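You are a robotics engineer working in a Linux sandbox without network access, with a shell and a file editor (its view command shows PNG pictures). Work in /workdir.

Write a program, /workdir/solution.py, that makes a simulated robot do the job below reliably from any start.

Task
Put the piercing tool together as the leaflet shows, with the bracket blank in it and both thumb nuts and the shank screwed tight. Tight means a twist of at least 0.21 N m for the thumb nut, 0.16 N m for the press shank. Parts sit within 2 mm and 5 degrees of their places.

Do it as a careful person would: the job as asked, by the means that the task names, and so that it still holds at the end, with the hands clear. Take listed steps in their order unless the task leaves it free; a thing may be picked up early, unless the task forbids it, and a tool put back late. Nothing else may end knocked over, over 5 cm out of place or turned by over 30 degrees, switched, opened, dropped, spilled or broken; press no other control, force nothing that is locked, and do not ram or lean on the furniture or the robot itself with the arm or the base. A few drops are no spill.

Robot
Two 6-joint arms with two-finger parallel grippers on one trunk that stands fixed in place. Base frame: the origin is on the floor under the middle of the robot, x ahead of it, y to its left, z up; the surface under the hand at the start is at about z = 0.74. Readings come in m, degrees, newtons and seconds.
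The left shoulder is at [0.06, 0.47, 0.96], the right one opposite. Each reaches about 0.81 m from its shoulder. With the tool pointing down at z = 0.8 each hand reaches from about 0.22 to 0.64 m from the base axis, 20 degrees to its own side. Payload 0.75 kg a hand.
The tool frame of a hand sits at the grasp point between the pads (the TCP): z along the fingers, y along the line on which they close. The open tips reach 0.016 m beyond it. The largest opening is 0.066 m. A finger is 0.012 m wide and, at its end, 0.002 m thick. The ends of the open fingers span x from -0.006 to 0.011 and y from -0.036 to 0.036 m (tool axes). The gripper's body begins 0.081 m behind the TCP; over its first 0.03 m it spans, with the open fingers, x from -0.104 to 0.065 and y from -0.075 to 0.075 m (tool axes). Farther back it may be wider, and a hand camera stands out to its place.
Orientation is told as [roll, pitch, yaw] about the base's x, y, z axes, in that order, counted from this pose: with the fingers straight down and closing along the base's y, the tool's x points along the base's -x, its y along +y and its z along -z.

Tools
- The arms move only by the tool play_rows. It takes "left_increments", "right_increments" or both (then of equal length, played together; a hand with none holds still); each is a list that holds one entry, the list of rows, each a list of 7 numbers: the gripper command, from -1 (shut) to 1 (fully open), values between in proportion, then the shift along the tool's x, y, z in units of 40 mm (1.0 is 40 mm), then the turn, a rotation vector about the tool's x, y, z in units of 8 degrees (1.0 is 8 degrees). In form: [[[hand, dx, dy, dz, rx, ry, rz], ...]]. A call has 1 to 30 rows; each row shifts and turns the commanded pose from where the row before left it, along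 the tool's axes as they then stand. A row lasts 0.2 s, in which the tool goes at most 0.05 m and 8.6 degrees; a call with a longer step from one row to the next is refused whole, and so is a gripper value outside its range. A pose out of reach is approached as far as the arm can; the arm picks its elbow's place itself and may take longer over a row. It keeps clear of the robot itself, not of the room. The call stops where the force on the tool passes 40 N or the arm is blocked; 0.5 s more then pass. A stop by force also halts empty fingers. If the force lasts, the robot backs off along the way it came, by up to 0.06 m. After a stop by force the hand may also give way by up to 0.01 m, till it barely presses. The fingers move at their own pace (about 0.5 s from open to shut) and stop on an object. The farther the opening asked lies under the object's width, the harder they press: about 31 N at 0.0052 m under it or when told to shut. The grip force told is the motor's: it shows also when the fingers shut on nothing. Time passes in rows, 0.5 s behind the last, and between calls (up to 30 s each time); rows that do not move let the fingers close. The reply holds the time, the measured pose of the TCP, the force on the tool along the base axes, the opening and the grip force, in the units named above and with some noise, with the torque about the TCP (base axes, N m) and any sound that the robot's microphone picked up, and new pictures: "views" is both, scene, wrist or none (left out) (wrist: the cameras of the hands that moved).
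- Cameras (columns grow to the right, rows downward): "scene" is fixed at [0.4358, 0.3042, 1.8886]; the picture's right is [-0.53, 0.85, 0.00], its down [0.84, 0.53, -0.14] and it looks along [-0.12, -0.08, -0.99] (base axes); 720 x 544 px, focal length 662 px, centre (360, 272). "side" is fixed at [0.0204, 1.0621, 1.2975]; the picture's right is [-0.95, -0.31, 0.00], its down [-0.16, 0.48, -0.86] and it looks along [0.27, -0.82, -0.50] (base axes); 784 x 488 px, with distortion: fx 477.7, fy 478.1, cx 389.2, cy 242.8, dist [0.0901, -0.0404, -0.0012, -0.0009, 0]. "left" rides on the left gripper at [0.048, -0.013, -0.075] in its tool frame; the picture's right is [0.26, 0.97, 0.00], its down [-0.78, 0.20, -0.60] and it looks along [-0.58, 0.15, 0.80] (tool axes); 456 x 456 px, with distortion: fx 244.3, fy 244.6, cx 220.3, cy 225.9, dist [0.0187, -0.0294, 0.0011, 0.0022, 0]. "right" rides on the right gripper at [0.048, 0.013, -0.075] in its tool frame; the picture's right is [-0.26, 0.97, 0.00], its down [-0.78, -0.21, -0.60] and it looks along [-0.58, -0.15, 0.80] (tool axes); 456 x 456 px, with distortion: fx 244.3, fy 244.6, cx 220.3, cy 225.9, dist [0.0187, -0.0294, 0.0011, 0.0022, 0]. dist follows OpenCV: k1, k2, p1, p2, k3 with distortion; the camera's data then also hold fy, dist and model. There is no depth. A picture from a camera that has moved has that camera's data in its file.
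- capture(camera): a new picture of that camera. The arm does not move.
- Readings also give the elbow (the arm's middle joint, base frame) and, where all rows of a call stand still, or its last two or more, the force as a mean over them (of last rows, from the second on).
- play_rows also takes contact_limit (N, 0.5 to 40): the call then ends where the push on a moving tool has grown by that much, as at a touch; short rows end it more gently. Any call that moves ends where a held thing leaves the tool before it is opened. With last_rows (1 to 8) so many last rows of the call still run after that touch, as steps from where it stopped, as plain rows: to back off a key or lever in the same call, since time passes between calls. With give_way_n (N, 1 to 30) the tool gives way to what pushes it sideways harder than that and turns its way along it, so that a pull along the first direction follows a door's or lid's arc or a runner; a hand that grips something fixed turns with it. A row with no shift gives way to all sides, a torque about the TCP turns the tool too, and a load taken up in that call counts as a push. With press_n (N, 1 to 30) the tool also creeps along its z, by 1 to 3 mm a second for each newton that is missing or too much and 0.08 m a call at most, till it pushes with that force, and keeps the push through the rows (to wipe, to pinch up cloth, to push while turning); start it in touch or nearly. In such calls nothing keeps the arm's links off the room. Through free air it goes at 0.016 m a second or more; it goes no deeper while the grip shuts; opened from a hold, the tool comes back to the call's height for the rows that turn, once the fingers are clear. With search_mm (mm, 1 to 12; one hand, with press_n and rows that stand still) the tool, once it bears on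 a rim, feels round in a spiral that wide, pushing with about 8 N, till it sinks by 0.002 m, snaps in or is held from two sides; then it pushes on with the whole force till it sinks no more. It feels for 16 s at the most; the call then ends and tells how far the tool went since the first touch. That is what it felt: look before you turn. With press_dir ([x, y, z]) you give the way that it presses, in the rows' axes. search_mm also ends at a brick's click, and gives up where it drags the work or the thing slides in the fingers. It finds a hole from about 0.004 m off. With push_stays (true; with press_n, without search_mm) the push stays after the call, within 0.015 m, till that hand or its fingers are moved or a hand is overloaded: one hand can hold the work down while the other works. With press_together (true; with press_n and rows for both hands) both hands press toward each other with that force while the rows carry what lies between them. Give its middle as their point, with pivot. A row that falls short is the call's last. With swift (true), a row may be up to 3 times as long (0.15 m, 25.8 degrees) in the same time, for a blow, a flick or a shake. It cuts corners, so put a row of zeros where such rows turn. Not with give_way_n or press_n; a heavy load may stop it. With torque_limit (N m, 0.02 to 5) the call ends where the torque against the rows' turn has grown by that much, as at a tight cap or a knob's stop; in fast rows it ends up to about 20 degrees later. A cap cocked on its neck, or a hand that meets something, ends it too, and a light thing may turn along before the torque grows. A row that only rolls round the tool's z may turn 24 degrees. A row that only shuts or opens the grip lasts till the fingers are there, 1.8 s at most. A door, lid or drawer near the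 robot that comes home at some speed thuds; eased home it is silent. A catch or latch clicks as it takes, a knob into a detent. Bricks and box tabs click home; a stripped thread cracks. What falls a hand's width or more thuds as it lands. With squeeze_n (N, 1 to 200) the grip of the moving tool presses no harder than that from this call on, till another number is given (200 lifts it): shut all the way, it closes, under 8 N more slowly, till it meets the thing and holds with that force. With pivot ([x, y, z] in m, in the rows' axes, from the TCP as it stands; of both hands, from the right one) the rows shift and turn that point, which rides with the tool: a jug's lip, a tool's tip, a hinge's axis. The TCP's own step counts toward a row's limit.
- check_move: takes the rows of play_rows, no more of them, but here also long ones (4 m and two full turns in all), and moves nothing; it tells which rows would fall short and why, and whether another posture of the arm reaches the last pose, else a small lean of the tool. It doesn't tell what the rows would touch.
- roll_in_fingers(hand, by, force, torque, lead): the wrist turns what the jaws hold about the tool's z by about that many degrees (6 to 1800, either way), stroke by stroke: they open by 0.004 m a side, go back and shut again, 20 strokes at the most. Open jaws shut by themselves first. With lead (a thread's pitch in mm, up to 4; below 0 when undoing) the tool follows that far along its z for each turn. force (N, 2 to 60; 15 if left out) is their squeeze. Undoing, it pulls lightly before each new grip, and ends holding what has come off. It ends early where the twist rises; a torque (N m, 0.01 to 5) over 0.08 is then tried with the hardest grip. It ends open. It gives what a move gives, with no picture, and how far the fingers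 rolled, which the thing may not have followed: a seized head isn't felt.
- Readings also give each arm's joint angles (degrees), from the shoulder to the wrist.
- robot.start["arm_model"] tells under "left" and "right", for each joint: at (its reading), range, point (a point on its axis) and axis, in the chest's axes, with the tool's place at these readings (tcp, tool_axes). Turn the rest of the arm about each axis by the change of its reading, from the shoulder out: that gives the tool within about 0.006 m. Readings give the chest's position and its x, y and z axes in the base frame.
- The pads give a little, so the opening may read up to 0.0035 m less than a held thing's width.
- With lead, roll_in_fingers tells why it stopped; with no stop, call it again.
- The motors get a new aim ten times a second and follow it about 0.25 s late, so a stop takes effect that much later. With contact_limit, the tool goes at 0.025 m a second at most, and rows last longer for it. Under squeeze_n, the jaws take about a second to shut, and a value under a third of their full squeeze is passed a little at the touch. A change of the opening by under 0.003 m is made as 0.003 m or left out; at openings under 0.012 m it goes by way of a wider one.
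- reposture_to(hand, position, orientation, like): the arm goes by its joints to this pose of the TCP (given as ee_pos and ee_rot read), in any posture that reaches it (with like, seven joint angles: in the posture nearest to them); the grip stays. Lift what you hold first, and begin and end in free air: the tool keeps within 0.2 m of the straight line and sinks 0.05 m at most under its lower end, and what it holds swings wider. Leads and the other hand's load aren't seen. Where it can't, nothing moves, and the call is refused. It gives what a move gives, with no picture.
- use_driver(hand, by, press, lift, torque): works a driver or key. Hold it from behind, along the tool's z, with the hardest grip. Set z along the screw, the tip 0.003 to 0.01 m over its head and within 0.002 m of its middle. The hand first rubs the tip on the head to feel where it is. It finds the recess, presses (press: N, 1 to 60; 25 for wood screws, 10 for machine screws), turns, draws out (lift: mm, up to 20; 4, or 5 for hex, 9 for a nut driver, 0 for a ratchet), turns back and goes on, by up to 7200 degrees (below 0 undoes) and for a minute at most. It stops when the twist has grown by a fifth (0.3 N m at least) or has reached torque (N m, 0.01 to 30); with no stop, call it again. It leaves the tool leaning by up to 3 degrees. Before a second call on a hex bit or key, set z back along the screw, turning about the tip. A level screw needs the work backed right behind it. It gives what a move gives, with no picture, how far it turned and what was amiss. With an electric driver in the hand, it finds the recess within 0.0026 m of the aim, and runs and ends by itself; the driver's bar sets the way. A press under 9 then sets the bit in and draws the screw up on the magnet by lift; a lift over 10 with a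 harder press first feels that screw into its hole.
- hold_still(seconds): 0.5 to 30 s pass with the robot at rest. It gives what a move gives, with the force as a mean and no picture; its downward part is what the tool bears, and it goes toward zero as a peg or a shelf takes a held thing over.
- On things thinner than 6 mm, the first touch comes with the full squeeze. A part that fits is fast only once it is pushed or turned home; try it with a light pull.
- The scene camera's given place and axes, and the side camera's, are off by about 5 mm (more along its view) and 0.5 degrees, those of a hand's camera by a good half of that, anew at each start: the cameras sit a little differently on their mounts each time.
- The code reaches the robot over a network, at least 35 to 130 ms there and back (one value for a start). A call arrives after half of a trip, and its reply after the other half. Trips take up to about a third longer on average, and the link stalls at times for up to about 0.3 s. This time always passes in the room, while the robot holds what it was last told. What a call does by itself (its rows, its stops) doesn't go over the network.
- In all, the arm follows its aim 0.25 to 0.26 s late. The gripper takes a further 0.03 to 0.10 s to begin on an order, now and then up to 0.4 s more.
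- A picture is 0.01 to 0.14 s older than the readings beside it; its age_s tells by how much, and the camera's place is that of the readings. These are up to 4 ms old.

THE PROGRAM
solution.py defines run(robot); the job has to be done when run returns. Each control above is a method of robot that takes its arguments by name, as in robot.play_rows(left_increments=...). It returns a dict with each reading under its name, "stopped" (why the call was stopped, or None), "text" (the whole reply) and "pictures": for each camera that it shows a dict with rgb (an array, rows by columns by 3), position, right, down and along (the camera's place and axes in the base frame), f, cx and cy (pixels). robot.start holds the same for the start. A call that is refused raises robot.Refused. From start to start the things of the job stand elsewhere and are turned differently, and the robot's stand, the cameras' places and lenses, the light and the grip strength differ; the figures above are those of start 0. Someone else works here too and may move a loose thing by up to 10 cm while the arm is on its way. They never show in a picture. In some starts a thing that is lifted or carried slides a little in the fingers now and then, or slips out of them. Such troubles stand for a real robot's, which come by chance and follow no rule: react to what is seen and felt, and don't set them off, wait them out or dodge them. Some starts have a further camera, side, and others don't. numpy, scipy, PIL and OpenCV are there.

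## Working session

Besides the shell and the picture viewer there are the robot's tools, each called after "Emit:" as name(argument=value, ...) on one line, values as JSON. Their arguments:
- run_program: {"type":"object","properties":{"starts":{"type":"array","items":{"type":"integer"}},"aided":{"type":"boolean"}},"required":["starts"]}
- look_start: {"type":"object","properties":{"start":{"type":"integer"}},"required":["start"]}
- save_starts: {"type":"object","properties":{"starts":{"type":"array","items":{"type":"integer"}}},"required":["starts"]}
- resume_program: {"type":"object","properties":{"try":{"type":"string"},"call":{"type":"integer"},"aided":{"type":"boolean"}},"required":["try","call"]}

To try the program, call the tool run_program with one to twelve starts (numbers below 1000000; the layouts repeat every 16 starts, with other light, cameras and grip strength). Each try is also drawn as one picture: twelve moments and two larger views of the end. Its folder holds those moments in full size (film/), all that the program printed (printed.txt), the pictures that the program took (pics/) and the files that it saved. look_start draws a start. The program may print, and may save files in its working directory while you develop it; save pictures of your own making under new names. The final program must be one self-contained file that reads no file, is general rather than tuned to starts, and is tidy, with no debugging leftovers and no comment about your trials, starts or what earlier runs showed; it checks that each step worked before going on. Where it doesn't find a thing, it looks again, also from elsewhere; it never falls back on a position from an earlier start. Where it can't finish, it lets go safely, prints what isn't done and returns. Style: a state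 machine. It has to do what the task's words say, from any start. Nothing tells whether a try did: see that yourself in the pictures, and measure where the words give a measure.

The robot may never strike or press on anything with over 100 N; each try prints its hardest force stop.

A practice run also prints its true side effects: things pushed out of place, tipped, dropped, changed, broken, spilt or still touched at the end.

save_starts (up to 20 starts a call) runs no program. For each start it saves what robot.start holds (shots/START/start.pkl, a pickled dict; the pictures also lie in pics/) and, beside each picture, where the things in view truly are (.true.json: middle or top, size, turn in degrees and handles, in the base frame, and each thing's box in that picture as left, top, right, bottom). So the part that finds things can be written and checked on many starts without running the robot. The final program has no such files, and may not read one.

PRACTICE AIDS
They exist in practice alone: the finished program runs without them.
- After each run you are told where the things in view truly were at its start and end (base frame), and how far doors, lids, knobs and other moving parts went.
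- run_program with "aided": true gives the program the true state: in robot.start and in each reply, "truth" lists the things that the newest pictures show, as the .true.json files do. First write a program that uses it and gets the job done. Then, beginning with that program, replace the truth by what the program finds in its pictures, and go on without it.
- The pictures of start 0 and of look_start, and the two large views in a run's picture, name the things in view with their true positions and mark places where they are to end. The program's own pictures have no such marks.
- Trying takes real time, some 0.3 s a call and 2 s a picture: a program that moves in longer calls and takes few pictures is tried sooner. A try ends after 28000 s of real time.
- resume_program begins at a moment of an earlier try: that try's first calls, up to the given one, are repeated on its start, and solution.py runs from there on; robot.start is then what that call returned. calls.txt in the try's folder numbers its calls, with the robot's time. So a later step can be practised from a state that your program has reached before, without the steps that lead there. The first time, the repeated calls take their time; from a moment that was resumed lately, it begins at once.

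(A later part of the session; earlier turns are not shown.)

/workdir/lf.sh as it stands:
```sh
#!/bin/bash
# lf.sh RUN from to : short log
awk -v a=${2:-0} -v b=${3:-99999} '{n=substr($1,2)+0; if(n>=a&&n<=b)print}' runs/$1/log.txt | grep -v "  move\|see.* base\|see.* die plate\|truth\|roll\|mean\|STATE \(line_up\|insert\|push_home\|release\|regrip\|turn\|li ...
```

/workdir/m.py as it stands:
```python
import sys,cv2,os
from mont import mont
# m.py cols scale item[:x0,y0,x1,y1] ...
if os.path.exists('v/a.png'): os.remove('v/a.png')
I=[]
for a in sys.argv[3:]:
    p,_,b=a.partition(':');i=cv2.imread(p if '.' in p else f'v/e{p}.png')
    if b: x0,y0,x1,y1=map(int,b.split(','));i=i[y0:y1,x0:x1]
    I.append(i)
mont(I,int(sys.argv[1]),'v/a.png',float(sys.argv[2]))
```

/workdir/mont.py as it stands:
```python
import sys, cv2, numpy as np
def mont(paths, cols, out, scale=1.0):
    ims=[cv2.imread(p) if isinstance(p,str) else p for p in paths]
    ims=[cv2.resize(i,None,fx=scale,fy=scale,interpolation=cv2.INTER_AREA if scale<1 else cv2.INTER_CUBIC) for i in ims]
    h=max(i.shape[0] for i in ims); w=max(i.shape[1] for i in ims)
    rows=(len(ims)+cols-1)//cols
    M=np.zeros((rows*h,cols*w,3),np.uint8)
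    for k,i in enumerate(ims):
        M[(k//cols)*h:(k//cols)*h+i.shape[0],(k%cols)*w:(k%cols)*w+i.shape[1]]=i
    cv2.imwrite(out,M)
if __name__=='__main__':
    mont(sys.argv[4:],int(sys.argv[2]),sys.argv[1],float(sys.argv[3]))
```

```bash
cd /workdir && for s in 83 84 85 88 89 91; do echo == $s; grep "DROP\|LANDED\|fitfallen\|fallen.* [1-9][0-9]* [0-9.]*s" runs/044_start$s/log.txt | sed 's/ [0-9]*s\]/]/; s/   */ /g; s/\[ /[/g' | awk '/ fallen/{print $1,$2,$3,$4,$5;next}{print}' | cut -c1-100 | head -34; done
```

```text
== 83
[87] DROP die bush row 11/16 [23.6 18.5 107.5]
[117] LANDED die bush [-7.7 57.8 8. ] t90 [-160.5 -110.3 6.8] t0
[117] fallen117 die bush 100
[120] fitfallen120 2.5s [-5.8 58.7 1. ]t64
[122] fitfallen122 2.7s [-4.6 55. -1.5]t84
[125] fitfallen125 2.7s [-7.3 57.4 2.6]t86
[153] fallen153 die bush 100
[156] fitfallen156 2.5s [1.5 56.2 2.4]t89
[158] fitfallen158 2.7s [2.4 52.5 1.1]t87
[194] fallen194 die bush 100
[197] fitfallen197 2.6s [32.9 65.4 4.3]t89
[435] DROP brass spacer row 15/24 [-109.5 -55.4 152.5]
[447] LANDED brass spacer [-24.4 -95. 9.8] t180 [82.1 0.5 27.9] t0
== 84
[320] DROP brass spacer row 9/10 [-79.2 4.8 132.8]
[351] LANDED brass spacer [88.4 2.2 28. ] t0 [-336.2 -175.1 9.7] t0
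[351] fallen351 brass spacer 100
[353] fitfallen353 3.1s [-339.9 -186. 28.6]t30
[355] fitfallen355 2.8s [-331.3 -181. 29.2]t29
[358] fitfallen358 2.9s [-337.6 -186.3 28.8]t31
[360] fitfallen360 2.9s [-340.2 -180.8 21.3]t38
[363] fallen363 brass spacer 100
[365] fitfallen365 3.1s [-339.9 -187. 34.1]t50
[367] fitfallen367 2.7s [-331. -180.8 31.5]t30
[370] fitfallen370 3.0s [-336.2 -185.4 23.8]t29
[507] DROP die spring row 13/20 [-71.9 -61.6 208.7]
[518] LANDED die spring [-13.9 -148.2 11. ] t90 [88.2 2.1 57.1] t0
[761] DROP top plate row 11/18 [207.4 -109.5 125.7]
[773] LANDED top plate [232.4 -83. 13.3] t0
[773] fallen773 top plate 100
[776] fitfallen776 5.0s [223.5 -86.7 28.8]t10
[778] fitfallen778 4.7s [228.9 -83.7 11.4]t1
[880] DROP thumb nut row 11/12 [91.7 2.4 129.8]
[910] LANDED thumb nut [52. -6.6 108. ] t180 [111. 101.9 7.1] t0
[910] fallen910 thumb nut 100
[912] fitfallen912 3.3s [49.2 -9.1 107.9]t22
[914] fitfallen914 3.2s [49.5 -9.3 107.4]t1
== 85
[294] DROP die spring row 26/30 [44.5 22.6 148.4]
[305] LANDED die spring [-95.9 -84.2 18.8] t0 [213.7 114.8 11.3] t90
== 88
[95] DROP die bush row 21/27 [32.5 11.2 109.5]
[123] LANDED die bush [25.2 105.5 7. ] t180 [83.2 110.6 7. ] t0
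[203] DROP die bush row 7/12 [-31. 13.5 121.6]
[238] LANDED die bush [41.2 -0.7 35.9] t175 [83.1 110.4 7. ] t0
[238] fallen238 die bush 100
[241] fitfallen241 2.5s [-8.3 43.6 24.4]t1
[243] fitfallen243 2.6s [-8.2 42.8 24.3]t0
[303] DROP bracket blank row 16/24 [-79.3 -2.5 163.8]
[313] LANDED bracket blank [-338.9 -69.7 10.1] t0
[313] fallen313 bracket blank 100
[315] fitfallen315 4.7s [-237.6 -23.7 29.2]t20
[317] fitfallen317 4.7s [-236.3 -21.2 11.3]t17
[320] fitfallen320 4.7s [-238.5 -20.1 15.4]t23
[322] fitfallen322 4.8s [-237.7 -21.5 16.1]t22
[325] fallen325 bracket blank 100
[328] fitfallen328 4.3s [-238.1 -24.3 17.6]t17
[330] fitfallen330 4.3s [-240.7 -20.8 17.6]t12
[332] fitfallen332 4.2s [-243.4 -25.4 1.6]t10
[334] fitfallen334 4.4s [-240.2 -20.8 17.3]t13
== 89
[119] DROP die bush row 11/17 [-18.3 36.6 103.8]
[148] LANDED die bush [143.9 -52. 7. ] t0 [-8.1 66. 6.9] t180
[202] fallen202 die bush 100
[205] fitfallen205 2.5s [41.7 -0.7 36.3]t16
[207] fitfallen207 2.4s [36.8 3.2 31.8]t15
[209] fitfallen209 2.5s [39.6 -1.7 28.7]t12
[243] fallen243 die bush 100
[246] fitfallen246 2.6s [42. -0.7 36.2]t17
[248] fitfallen248 2.4s [36.5 -0.2 36.6]t22
[250] fitfallen250 2.4s [37.9 -2.2 30.4]t19
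[279] fallen279 die bush 100
[282] fitfallen282 2.4s [41.5 -0.9 37.7]t24
[284] fitfallen284 2.4s [36. 0.9 39.5]t9
[286] fitfallen286 2.2s [37.9 -3.8 32.1]t3
[314] fallen314 die bush 100
[317] fitfallen317 2.4s [42.2 -0.9 36.8]t16
[319] fitfallen319 2.2s [36.7 1.5 39. ]t4
[321] fitfallen321 2.4s [38.5 -2.2 31.5]t6
[350] fallen350 die bush 100
[353] fitfallen353 2.4s [42.7 -0.5 36.4]t15
[355] fitfallen355 2.2s [36.7 1.6 39.7]t13
[357] fitfallen357 2.1s [40.3 -2.1 29.5]t14
[384] fallen384 die bush 100
[387] fitfallen387 2.5s [42.7 -0.9 36.8]t17
[389] fitfallen389 2.2s [37.5 0.9 38.7]t5
[391] fitfallen391 2.4s [40.6 -2.6 28.6]t13
[420] fallen420 die bush 100
[423] fitfallen423 2.7s [42.3 -0.9 37.5]t24
[425] fitfallen425 2.5s [37.5 -0.7 36.6]t23
[427] fitfallen427 2.4s [37.5 -3.5 33.5]t21
[450] fallen450 die bush 100
[453] fitfallen453 2.6s [42.5 -0.2 36.6]t18
[455] fitfallen455 2.4s [36.9 4.2 33.1]t12
[457] fitfallen457 2.5s [38.2 -3.5 32.1]t14
== 91
[126] DROP die bush row 7/11 [-40.4 0.2 113.4]
[156] LANDED die bush [47.3 -1.3 25. ] t0 [-94.9 -149.2 7. ] t0
[247] DROP brass spacer row 18/30 [32.2 -81.1 149.6]
[257] LANDED brass spacer [88.2 121.2 10. ] t0 [83.2 -124.8 9.9] t90
[257] fallen257 brass spacer 100
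[259] fitfallen259 3.5s [77.2 -121.1 7.1]t78
[261] fitfallen261 3.5s [79.7 -121.4 8.8]t34
[264] fitfallen264 3.4s [76.5 -122.4 3.3]t90
[266] fitfallen266 3.4s [80.7 -122.2 4.1]t89
[270] fallen270 brass spacer 100
[273] fitfallen273 3.1s [77.7 -120.7 7.6]t88
[410] DROP die spring row 9/13 [91.6 -9.6 197.3]
[439] LANDED die spring [58.4 -186.9 19. ] t0 [-272.3 -57.5 18.8] t0
[439] fallen439 die spring 100
[442] fitfallen442 3.9s [90.5 -28.7 42. ]t2
[508] DROP die spring row 11/12 [-78.1 -0.4 140.9]
[537] LANDED die spring [58.5 -186.7 18.9] t0 [-272.3 -57.4 18.7] t0
[672] DROP piercing punch row 16/22 [31.7 -49.2 142.2]
[683] LANDED piercing punch [58.1 -121.7 4.8] t84 [122.3 -101.3 4.8] t84
```

```bash
cd /workdir && ./lf.sh 044_start83 440 | grep -v "grip" | head -32; echo; ./lf.sh 044_start85 560 | grep -v "grip\|see.*plate" | head -50
```

```text
[443] STATE choose brass spacer on the left
[447] LANDED brass spacer [-24.4 -95. 9.8] t180 [82.1 0.5 27.9] t0
[447] fallen447 brass spacer 0 0.3s
[447] survey447 0.2s + nut(340,127) - 
[447] STATE search brass spacer on the left
[450] survey450 0.4s + nut(304,-173) nut(265,-35) - 
[455] survey455 0.2s + spacer(340,128) - 
[455] STATE choose brass spacer on the left
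[458] fallen458 brass spacer 0 0.3s
[458] survey458 0.2s + nut(340,127) - 
[458] STATE search brass spacer on the left
[461] survey461 0.5s + shank/(601,-145,-104) punch/(675,-186,-82) - 
[463] survey463 0.4s + nut(304,-172) nut(267,-37) - 
[468] survey468 0.3s + spacer(340,127) - 
[468] STATE choose brass spacer on the left
[471] fallen471 brass spacer 0 0.3s
[471] survey471 0.5s + die spring(493,443) nut(340,127) die spring(401,287) punch/(370,-54,-159) - 
[471] STATE search brass spacer on the left
[473] survey473 0.2s + - 
[477] survey477 0.3s + - 
[481] survey481 0.3s + spacer(341,126) - 
[481] STATE choose brass spacer on the left
[484] fallen484 brass spacer 0 0.3s
[484] survey484 0.8s + shank/(599,-144,-104) nut(265,-36) nut(304,-170) die spring(493,443) nut(340,127) die spring(401,287) punch
[484] STATE search brass spacer on the left
[486] survey486 0.3s + - 
[490] survey490 0.2s + die bush/(537,-47,88) - 
[494] survey494 0.2s + die spring(403,287) spacer(340,126) - 
[494] STATE choose brass spacer on the left
[497] fallen497 brass spacer 0 0.3s
[497] survey497 0.7s + shank/(599,-144,-104) nut(265,-35) nut(306,-171) die spring(493,444) nut(340,127) punch/(370,-54,-159) punc
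[497] STATE search brass spacer on the left

[562] survey562 0.2s + die spring/(595,-27,96) - 
[562] STATE choose die spring on the left
[566] fallen566 die spring 0 0.4s
[566] survey566 0.2s + die spring/(598,-26,96) - 
[566] plan die spring/(598,-26,96) None
[566] plan die spring/(598,-26,96) right OTHER lean -127 cost 104.8 stop None
[566] STATE pick die spring on the left
[570] see570 die spring True 0.70 n379 d2.4 [-0. 0.2 0. -0.9 -0.1 -0. ]
[570] see570 wooden block True 0.99 n72 d2.2 [-0.1 1.1 0.9 -0. 0.2 0.1]
[573] STATE slide die spring on the left
[574] see574 die spring True 0.73 n385 d2.3 [-0.2 -0.2 0.4 -1. -0.1 -0.1]
[584] survey584 0.2s + die spring/(596,-45,93) - 
[584] STATE choose die spring on the left
[588] fallen588 die spring 0 0.3s
[588] survey588 0.2s + die spring/(596,-46,93) - 
[588] plan die spring/(596,-46,93) None
[588] plan die spring/(596,-46,93) right OTHER lean -111 cost 103.9 stop None
[588] STATE pick die spring on the left
[592] see592 die spring True 0.70 n325 d2.8 [-0. 0.1 -1.3 -0.3 0. -0.1]
[592] see592 wooden block True 1.00 n127 d2.4 [ 0. 1.5 0.8 -0. 0.1 -0. ]
[598] STATE slide die spring on the left
[599] see599 die spring True 0.70 n333 d1.0 [ 0. -0.1 -0.6 -0.3 -0. -0.1]
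[609] survey609 0.2s + die spring/(593,-43,93) - 
[609] STATE choose die spring on the left
[613] fallen613 die spring 0 0.3s
[613] survey613 0.2s + die spring/(594,-44,93) - 
[613] plan die spring/(594,-44,93) None
[613] plan die spring/(594,-44,93) right OTHER lean -111 cost 103.9 stop None
[613] STATE pick die spring on the left
[617] see617 die spring True 0.74 n328 d2.2 [ 0. -0.1 -1. 0.3 0.1 -0. ]
[617] see617 wooden block True 0.99 n136 d1.9 [-0. 1.1 0.7 -0. 0.1 -0. ]
[620] STATE slide die spring on the left
[621] see621 die spring True 0.70 n326 d0.9 [-0.3 -0.2 0.3 -0.2 -0. -0.3]
[635] survey635 0.2s + die spring/(594,-30,96) - 
[635] STATE choose die spring on the left
[639] fallen639 die spring 0 0.4s
[639] survey639 0.2s + die spring/(594,-29,93) - 
[639] plan die spring/(594,-29,93) None
[639] plan die spring/(594,-29,93) right OTHER lean -111 cost 104.4 stop None
[639] STATE pick die spring on the left
[643] see643 die spring True 0.77 n332 d0.8 [ 0. -0.1 -0.2 0.3 0. 0. ]
[643] see643 wooden block True 0.99 n69 d1.0 [-0.3 0.4 0.3 -0.1 0.1 0. ]
[646] STATE slide die spring on the left
[647] see647 die spring True 0.73 n326 d0.5 [ 0.2 0.3 0.1 -0. -0. -0. ]
[658] survey658 0.2s + die spring/(596,-24,93) - 
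[658] STATE choose die spring on the left
[658] STATE give_up die spring on the left
[658] STATE finish die spring on the left
[661] STATE report die spring on the left
[661] PRINT Not done: die spring on the left, punch plate, piercing punch on the right, piercing punch on the left, top plate, thu
```

```bash
cd /workdir && python m.py 3 0.55 runs/044_start85/w/o570.jpg runs/044_start85/w/o574.jpg runs/044_start85/w/o584.jpg runs/044_start88/w/o315.jpg runs/044_start88/w/o317.jpg runs/044_start88/w/o313.jpg:300,100,1212,1012; awk '{n=substr($1,2)+0; if(n>=573&&n<=584)print}' runs/044_start85/log.txt | grep move | cut -c1-140
```

```text
[573 960s]    move r 3.6 off [-0.8  0.3  0.   0.   0.2  0.1] F [-2.1 -2.6  0.2] b [-0.1 -0.3  0.7  0.  -0.1 -0. ] 
[575 962s]    move r 15.2 off [-0.   0.1  1.2  0.1  0.1 -0. ] F [-7.4 -4.1  1.4] b [-0.1 -0.4  0.7  0.  -0.   0. ] 
[576 964s]    move r 3.0 off [ 1.4  0.4  0.6  0.2 -0.3 -0.3] F [-3.2 -1.8  2.2] b [-0.1 -0.4  0.7  0.1 -0.2  0. ] 
[577 965s]    move r 3.9 off [ 1.1  0.4 -1.1  0.1 -0.2 -0.1] F [-2.8 -1.   2.1] b [-0.1 -0.1  0.5  0.  -0.1  0.1] 
[578 966s]    move r 2.2 off [ 1.3  1.4  1.4  0.4 -0.2 -0.1] F [-6.9 -4.9  3.9] b [-0.1 -0.2  0.3  0.1 -0.   0. ] 
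[579 967s]    move r 4.8 off [ 2.4  2.   4.2  0.4 -0.3 -0.1] F [4.  2.6 2.6] b [-0.1 -0.2  0.  -0.   0.1  0.1] 
[580 969s]    move r 7.8 off [ 3.7  3.2  6.8  0.6 -0.9 -0.1] F [-6.  -4.1  6.4] b [-0.  -0.4  0.1  0.  -0.1  0. ] 
[581 973s]    move r 36.0 off [ 0.3  9.6  9.1  0.7 -0.8  0.2] F [5.4 5.2 0.2] b [ 0.4 -0.5 -0.1 -0.1 -0.   0.3] 
[582 974s]    move r 45.0 off [ 0.6 -0.1 -1.8 -0.1 -0.3  0. ] F [ 6.3  3.4 -1.3] b [ 0.   0.1 -0.  -0.  -0.1 -0.1] 
```

View /workdir/v/a.png

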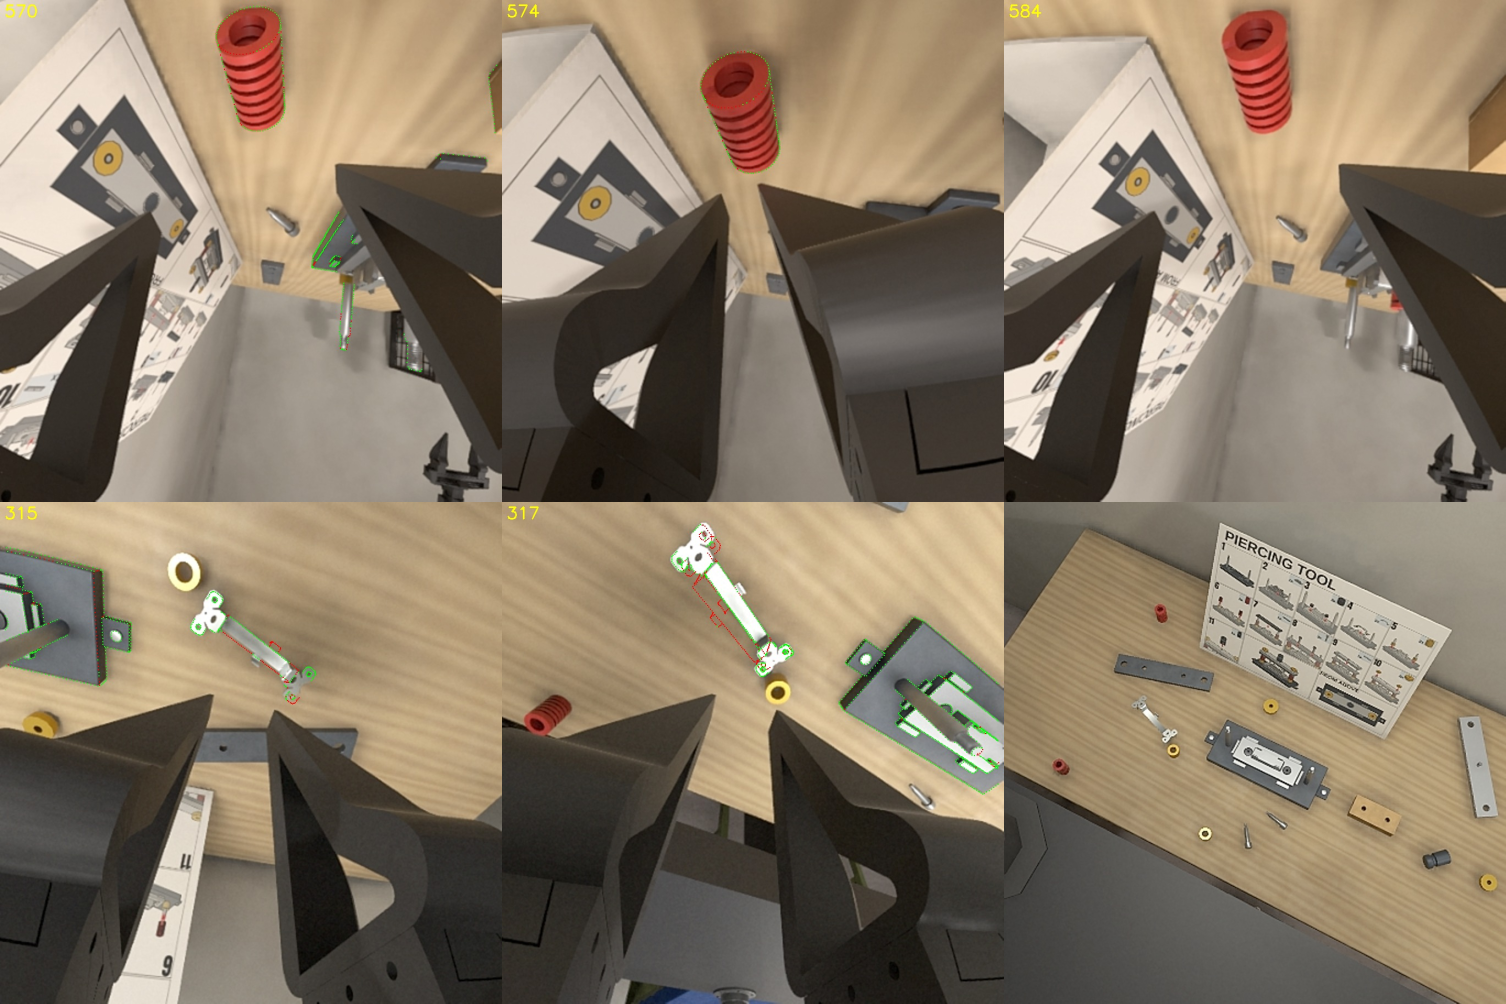

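```bash
cd /workdir && ./lf.sh 044_start89 148 245 | grep -v "plate\|block\|spacer" | head -48; python m.py 4 1.2 runs/044_start89/w/o205.jpg:300,130,620,450 runs/044_start89/w/o207.jpg:300,130,620,450 runs/044_start89/w/o209.jpg:300,130,620,450 runs/044_start89/w/o211.jpg:300,130,620,450 runs/044_start83/w/o120.jpg:300,130,620,450 runs/044_start83/w/o122.jpg:300,130,620,450 runs/044_start91/w/o259.jpg:300,130,620,450 runs/044_start91/w/o261.jpg:300,130,620,450
```

```text
[148] LANDED die bush [143.9 -52. 7. ] t0 [-8.1 66. 6.9] t180
[148] fallen148 die bush 0 0.3s
[148] survey148 0.3s + die bush(508,110) - 
[148] plan die bush(390,-39) left lean 6 cost 3.3 stop None
[148] plan die bush(508,110) left lean -0 cost 2.8 stop None
[148] STATE pick die bush on the right
[149] grip l 66.0 -> 66.1 0.1 
[152] see152 die bush True 0.85 n179 d1.0 [ 0. 0. -0.1 -0. 0.4 -0. ]
[153] grip l 25.0 -> 25.1 0.0 
[157] see157 die bush True 0.74 n239 d2.2 [-0.5 0. -0.3 0.4 0.9 -0. ]
[158] grip l 0.0 -> 14.4 27.3 
[160] see160 die bush True 0.73 n136 d2.9 JUMP [-1.5 0.5 4.3 1.4 6. -0.3]
[162] see162 die bush True 0.65 n136 d0.9 [ 0.3 0.2 -0.5 0.2 -0.2 -0.1]
[168] see168 die bush True 0.84 n103 d0.4 [ 0.3 0. -0.6 0.2 0.2 -0. ]
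[175] see175 die bush True 0.96 n73 d0.2 [-0.1 0. -0.3 0. -1.3 -0. ]
[179] grip l 23.0 -> 22.4 0.4 
[181] STATE check die bush on the right
[183] see183 die bush True 0.79 n74 d2.3 JUMP [-0.3 0.1 -1.8 2.6 -3.3 -0. ]
[185] see185 die bush True 0.78 n120 d1.9 JUMP [-1. 1.1 6.3 -4.7 -4.2 -0.4]
[187] see187 die bush True 0.83 n137 d1.6 JUMP [ 2.3 -3.3 7.7 3.3 5.7 3.9]
[187] STATE take_back die bush on the right
[188] grip l 29.0 -> 28.5 0.1 
[195] grip l 8.0 -> 7.2 0.0 
[196] grip l 23.0 -> 23.2 0.0 
[198] STATE lose_placed die bush on the right
[198] STATE choose die bush on the right
[202] fallen202 die bush 100 0.7s [40.6 1.7 39.9]t15 [40.6 1.7 39.9]t15 [40.9 1.5 37.9]t90
[202] STATE find_fallen die bush on the right
[205] see205 die bush True 0.86 n137 d1.9 [ 0.1 -1.4 -1.2 -6.8 0.2 -0.5]
[205] fitfallen205 2.5s [41.7 -0.7 36.3]t16
[207] see207 die bush False 0.28 n133 d2.3 [ 0.8 0.1 -1. 0.5 -0.4 0.2]
[207] see207 die bush True 0.83 n94 d0.0 [ 0. 0. -0. 0. -0.1 -0. ]
[207] fitfallen207 2.4s [36.8 3.2 31.8]t15
[209] see209 die bush False 0.49 n98 d3.0 [-1.7 -2. -4. -1.7 0.1 0.3]
[209] see209 die bush True 0.86 n95 d0.8 [ 0.7 0. -1.1 1.9 -1.4 -0.5]
[209] fitfallen209 2.5s [39.6 -1.7 28.7]t12
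[211] see211 die bush True 0.64 n112 d2.3 [ 1. -1.2 -2.2 0.7 -1.4 0.2]
[211] STATE choose die bush on the right
[215] survey215 0.3s + - 
[215] plan die bush(390,-39) left lean 6 cost 4.8 stop None
[215] plan die bush~11 z27(438,63,-31) None
[215] plan die bush~11 z27(438,63,-31) left OTHER lean -37 cost 104.8 stop None
[215] STATE pick die bush on the right
[216] grip l 66.0 -> 66.1 0.1 
[219] see219 die bush True 0.70 n120 d1.3 [-1.6 -0.4 2.6 -0.5 2.3 0.8]
[220] grip l 0.0 -> 0.0 20.5 
[223] STATE slide die bush on the right
[225] see225 die bush True 0.71 n109 d2.7 [ 1.4 -0.1 1.2 0.6 1. 0.2]
```

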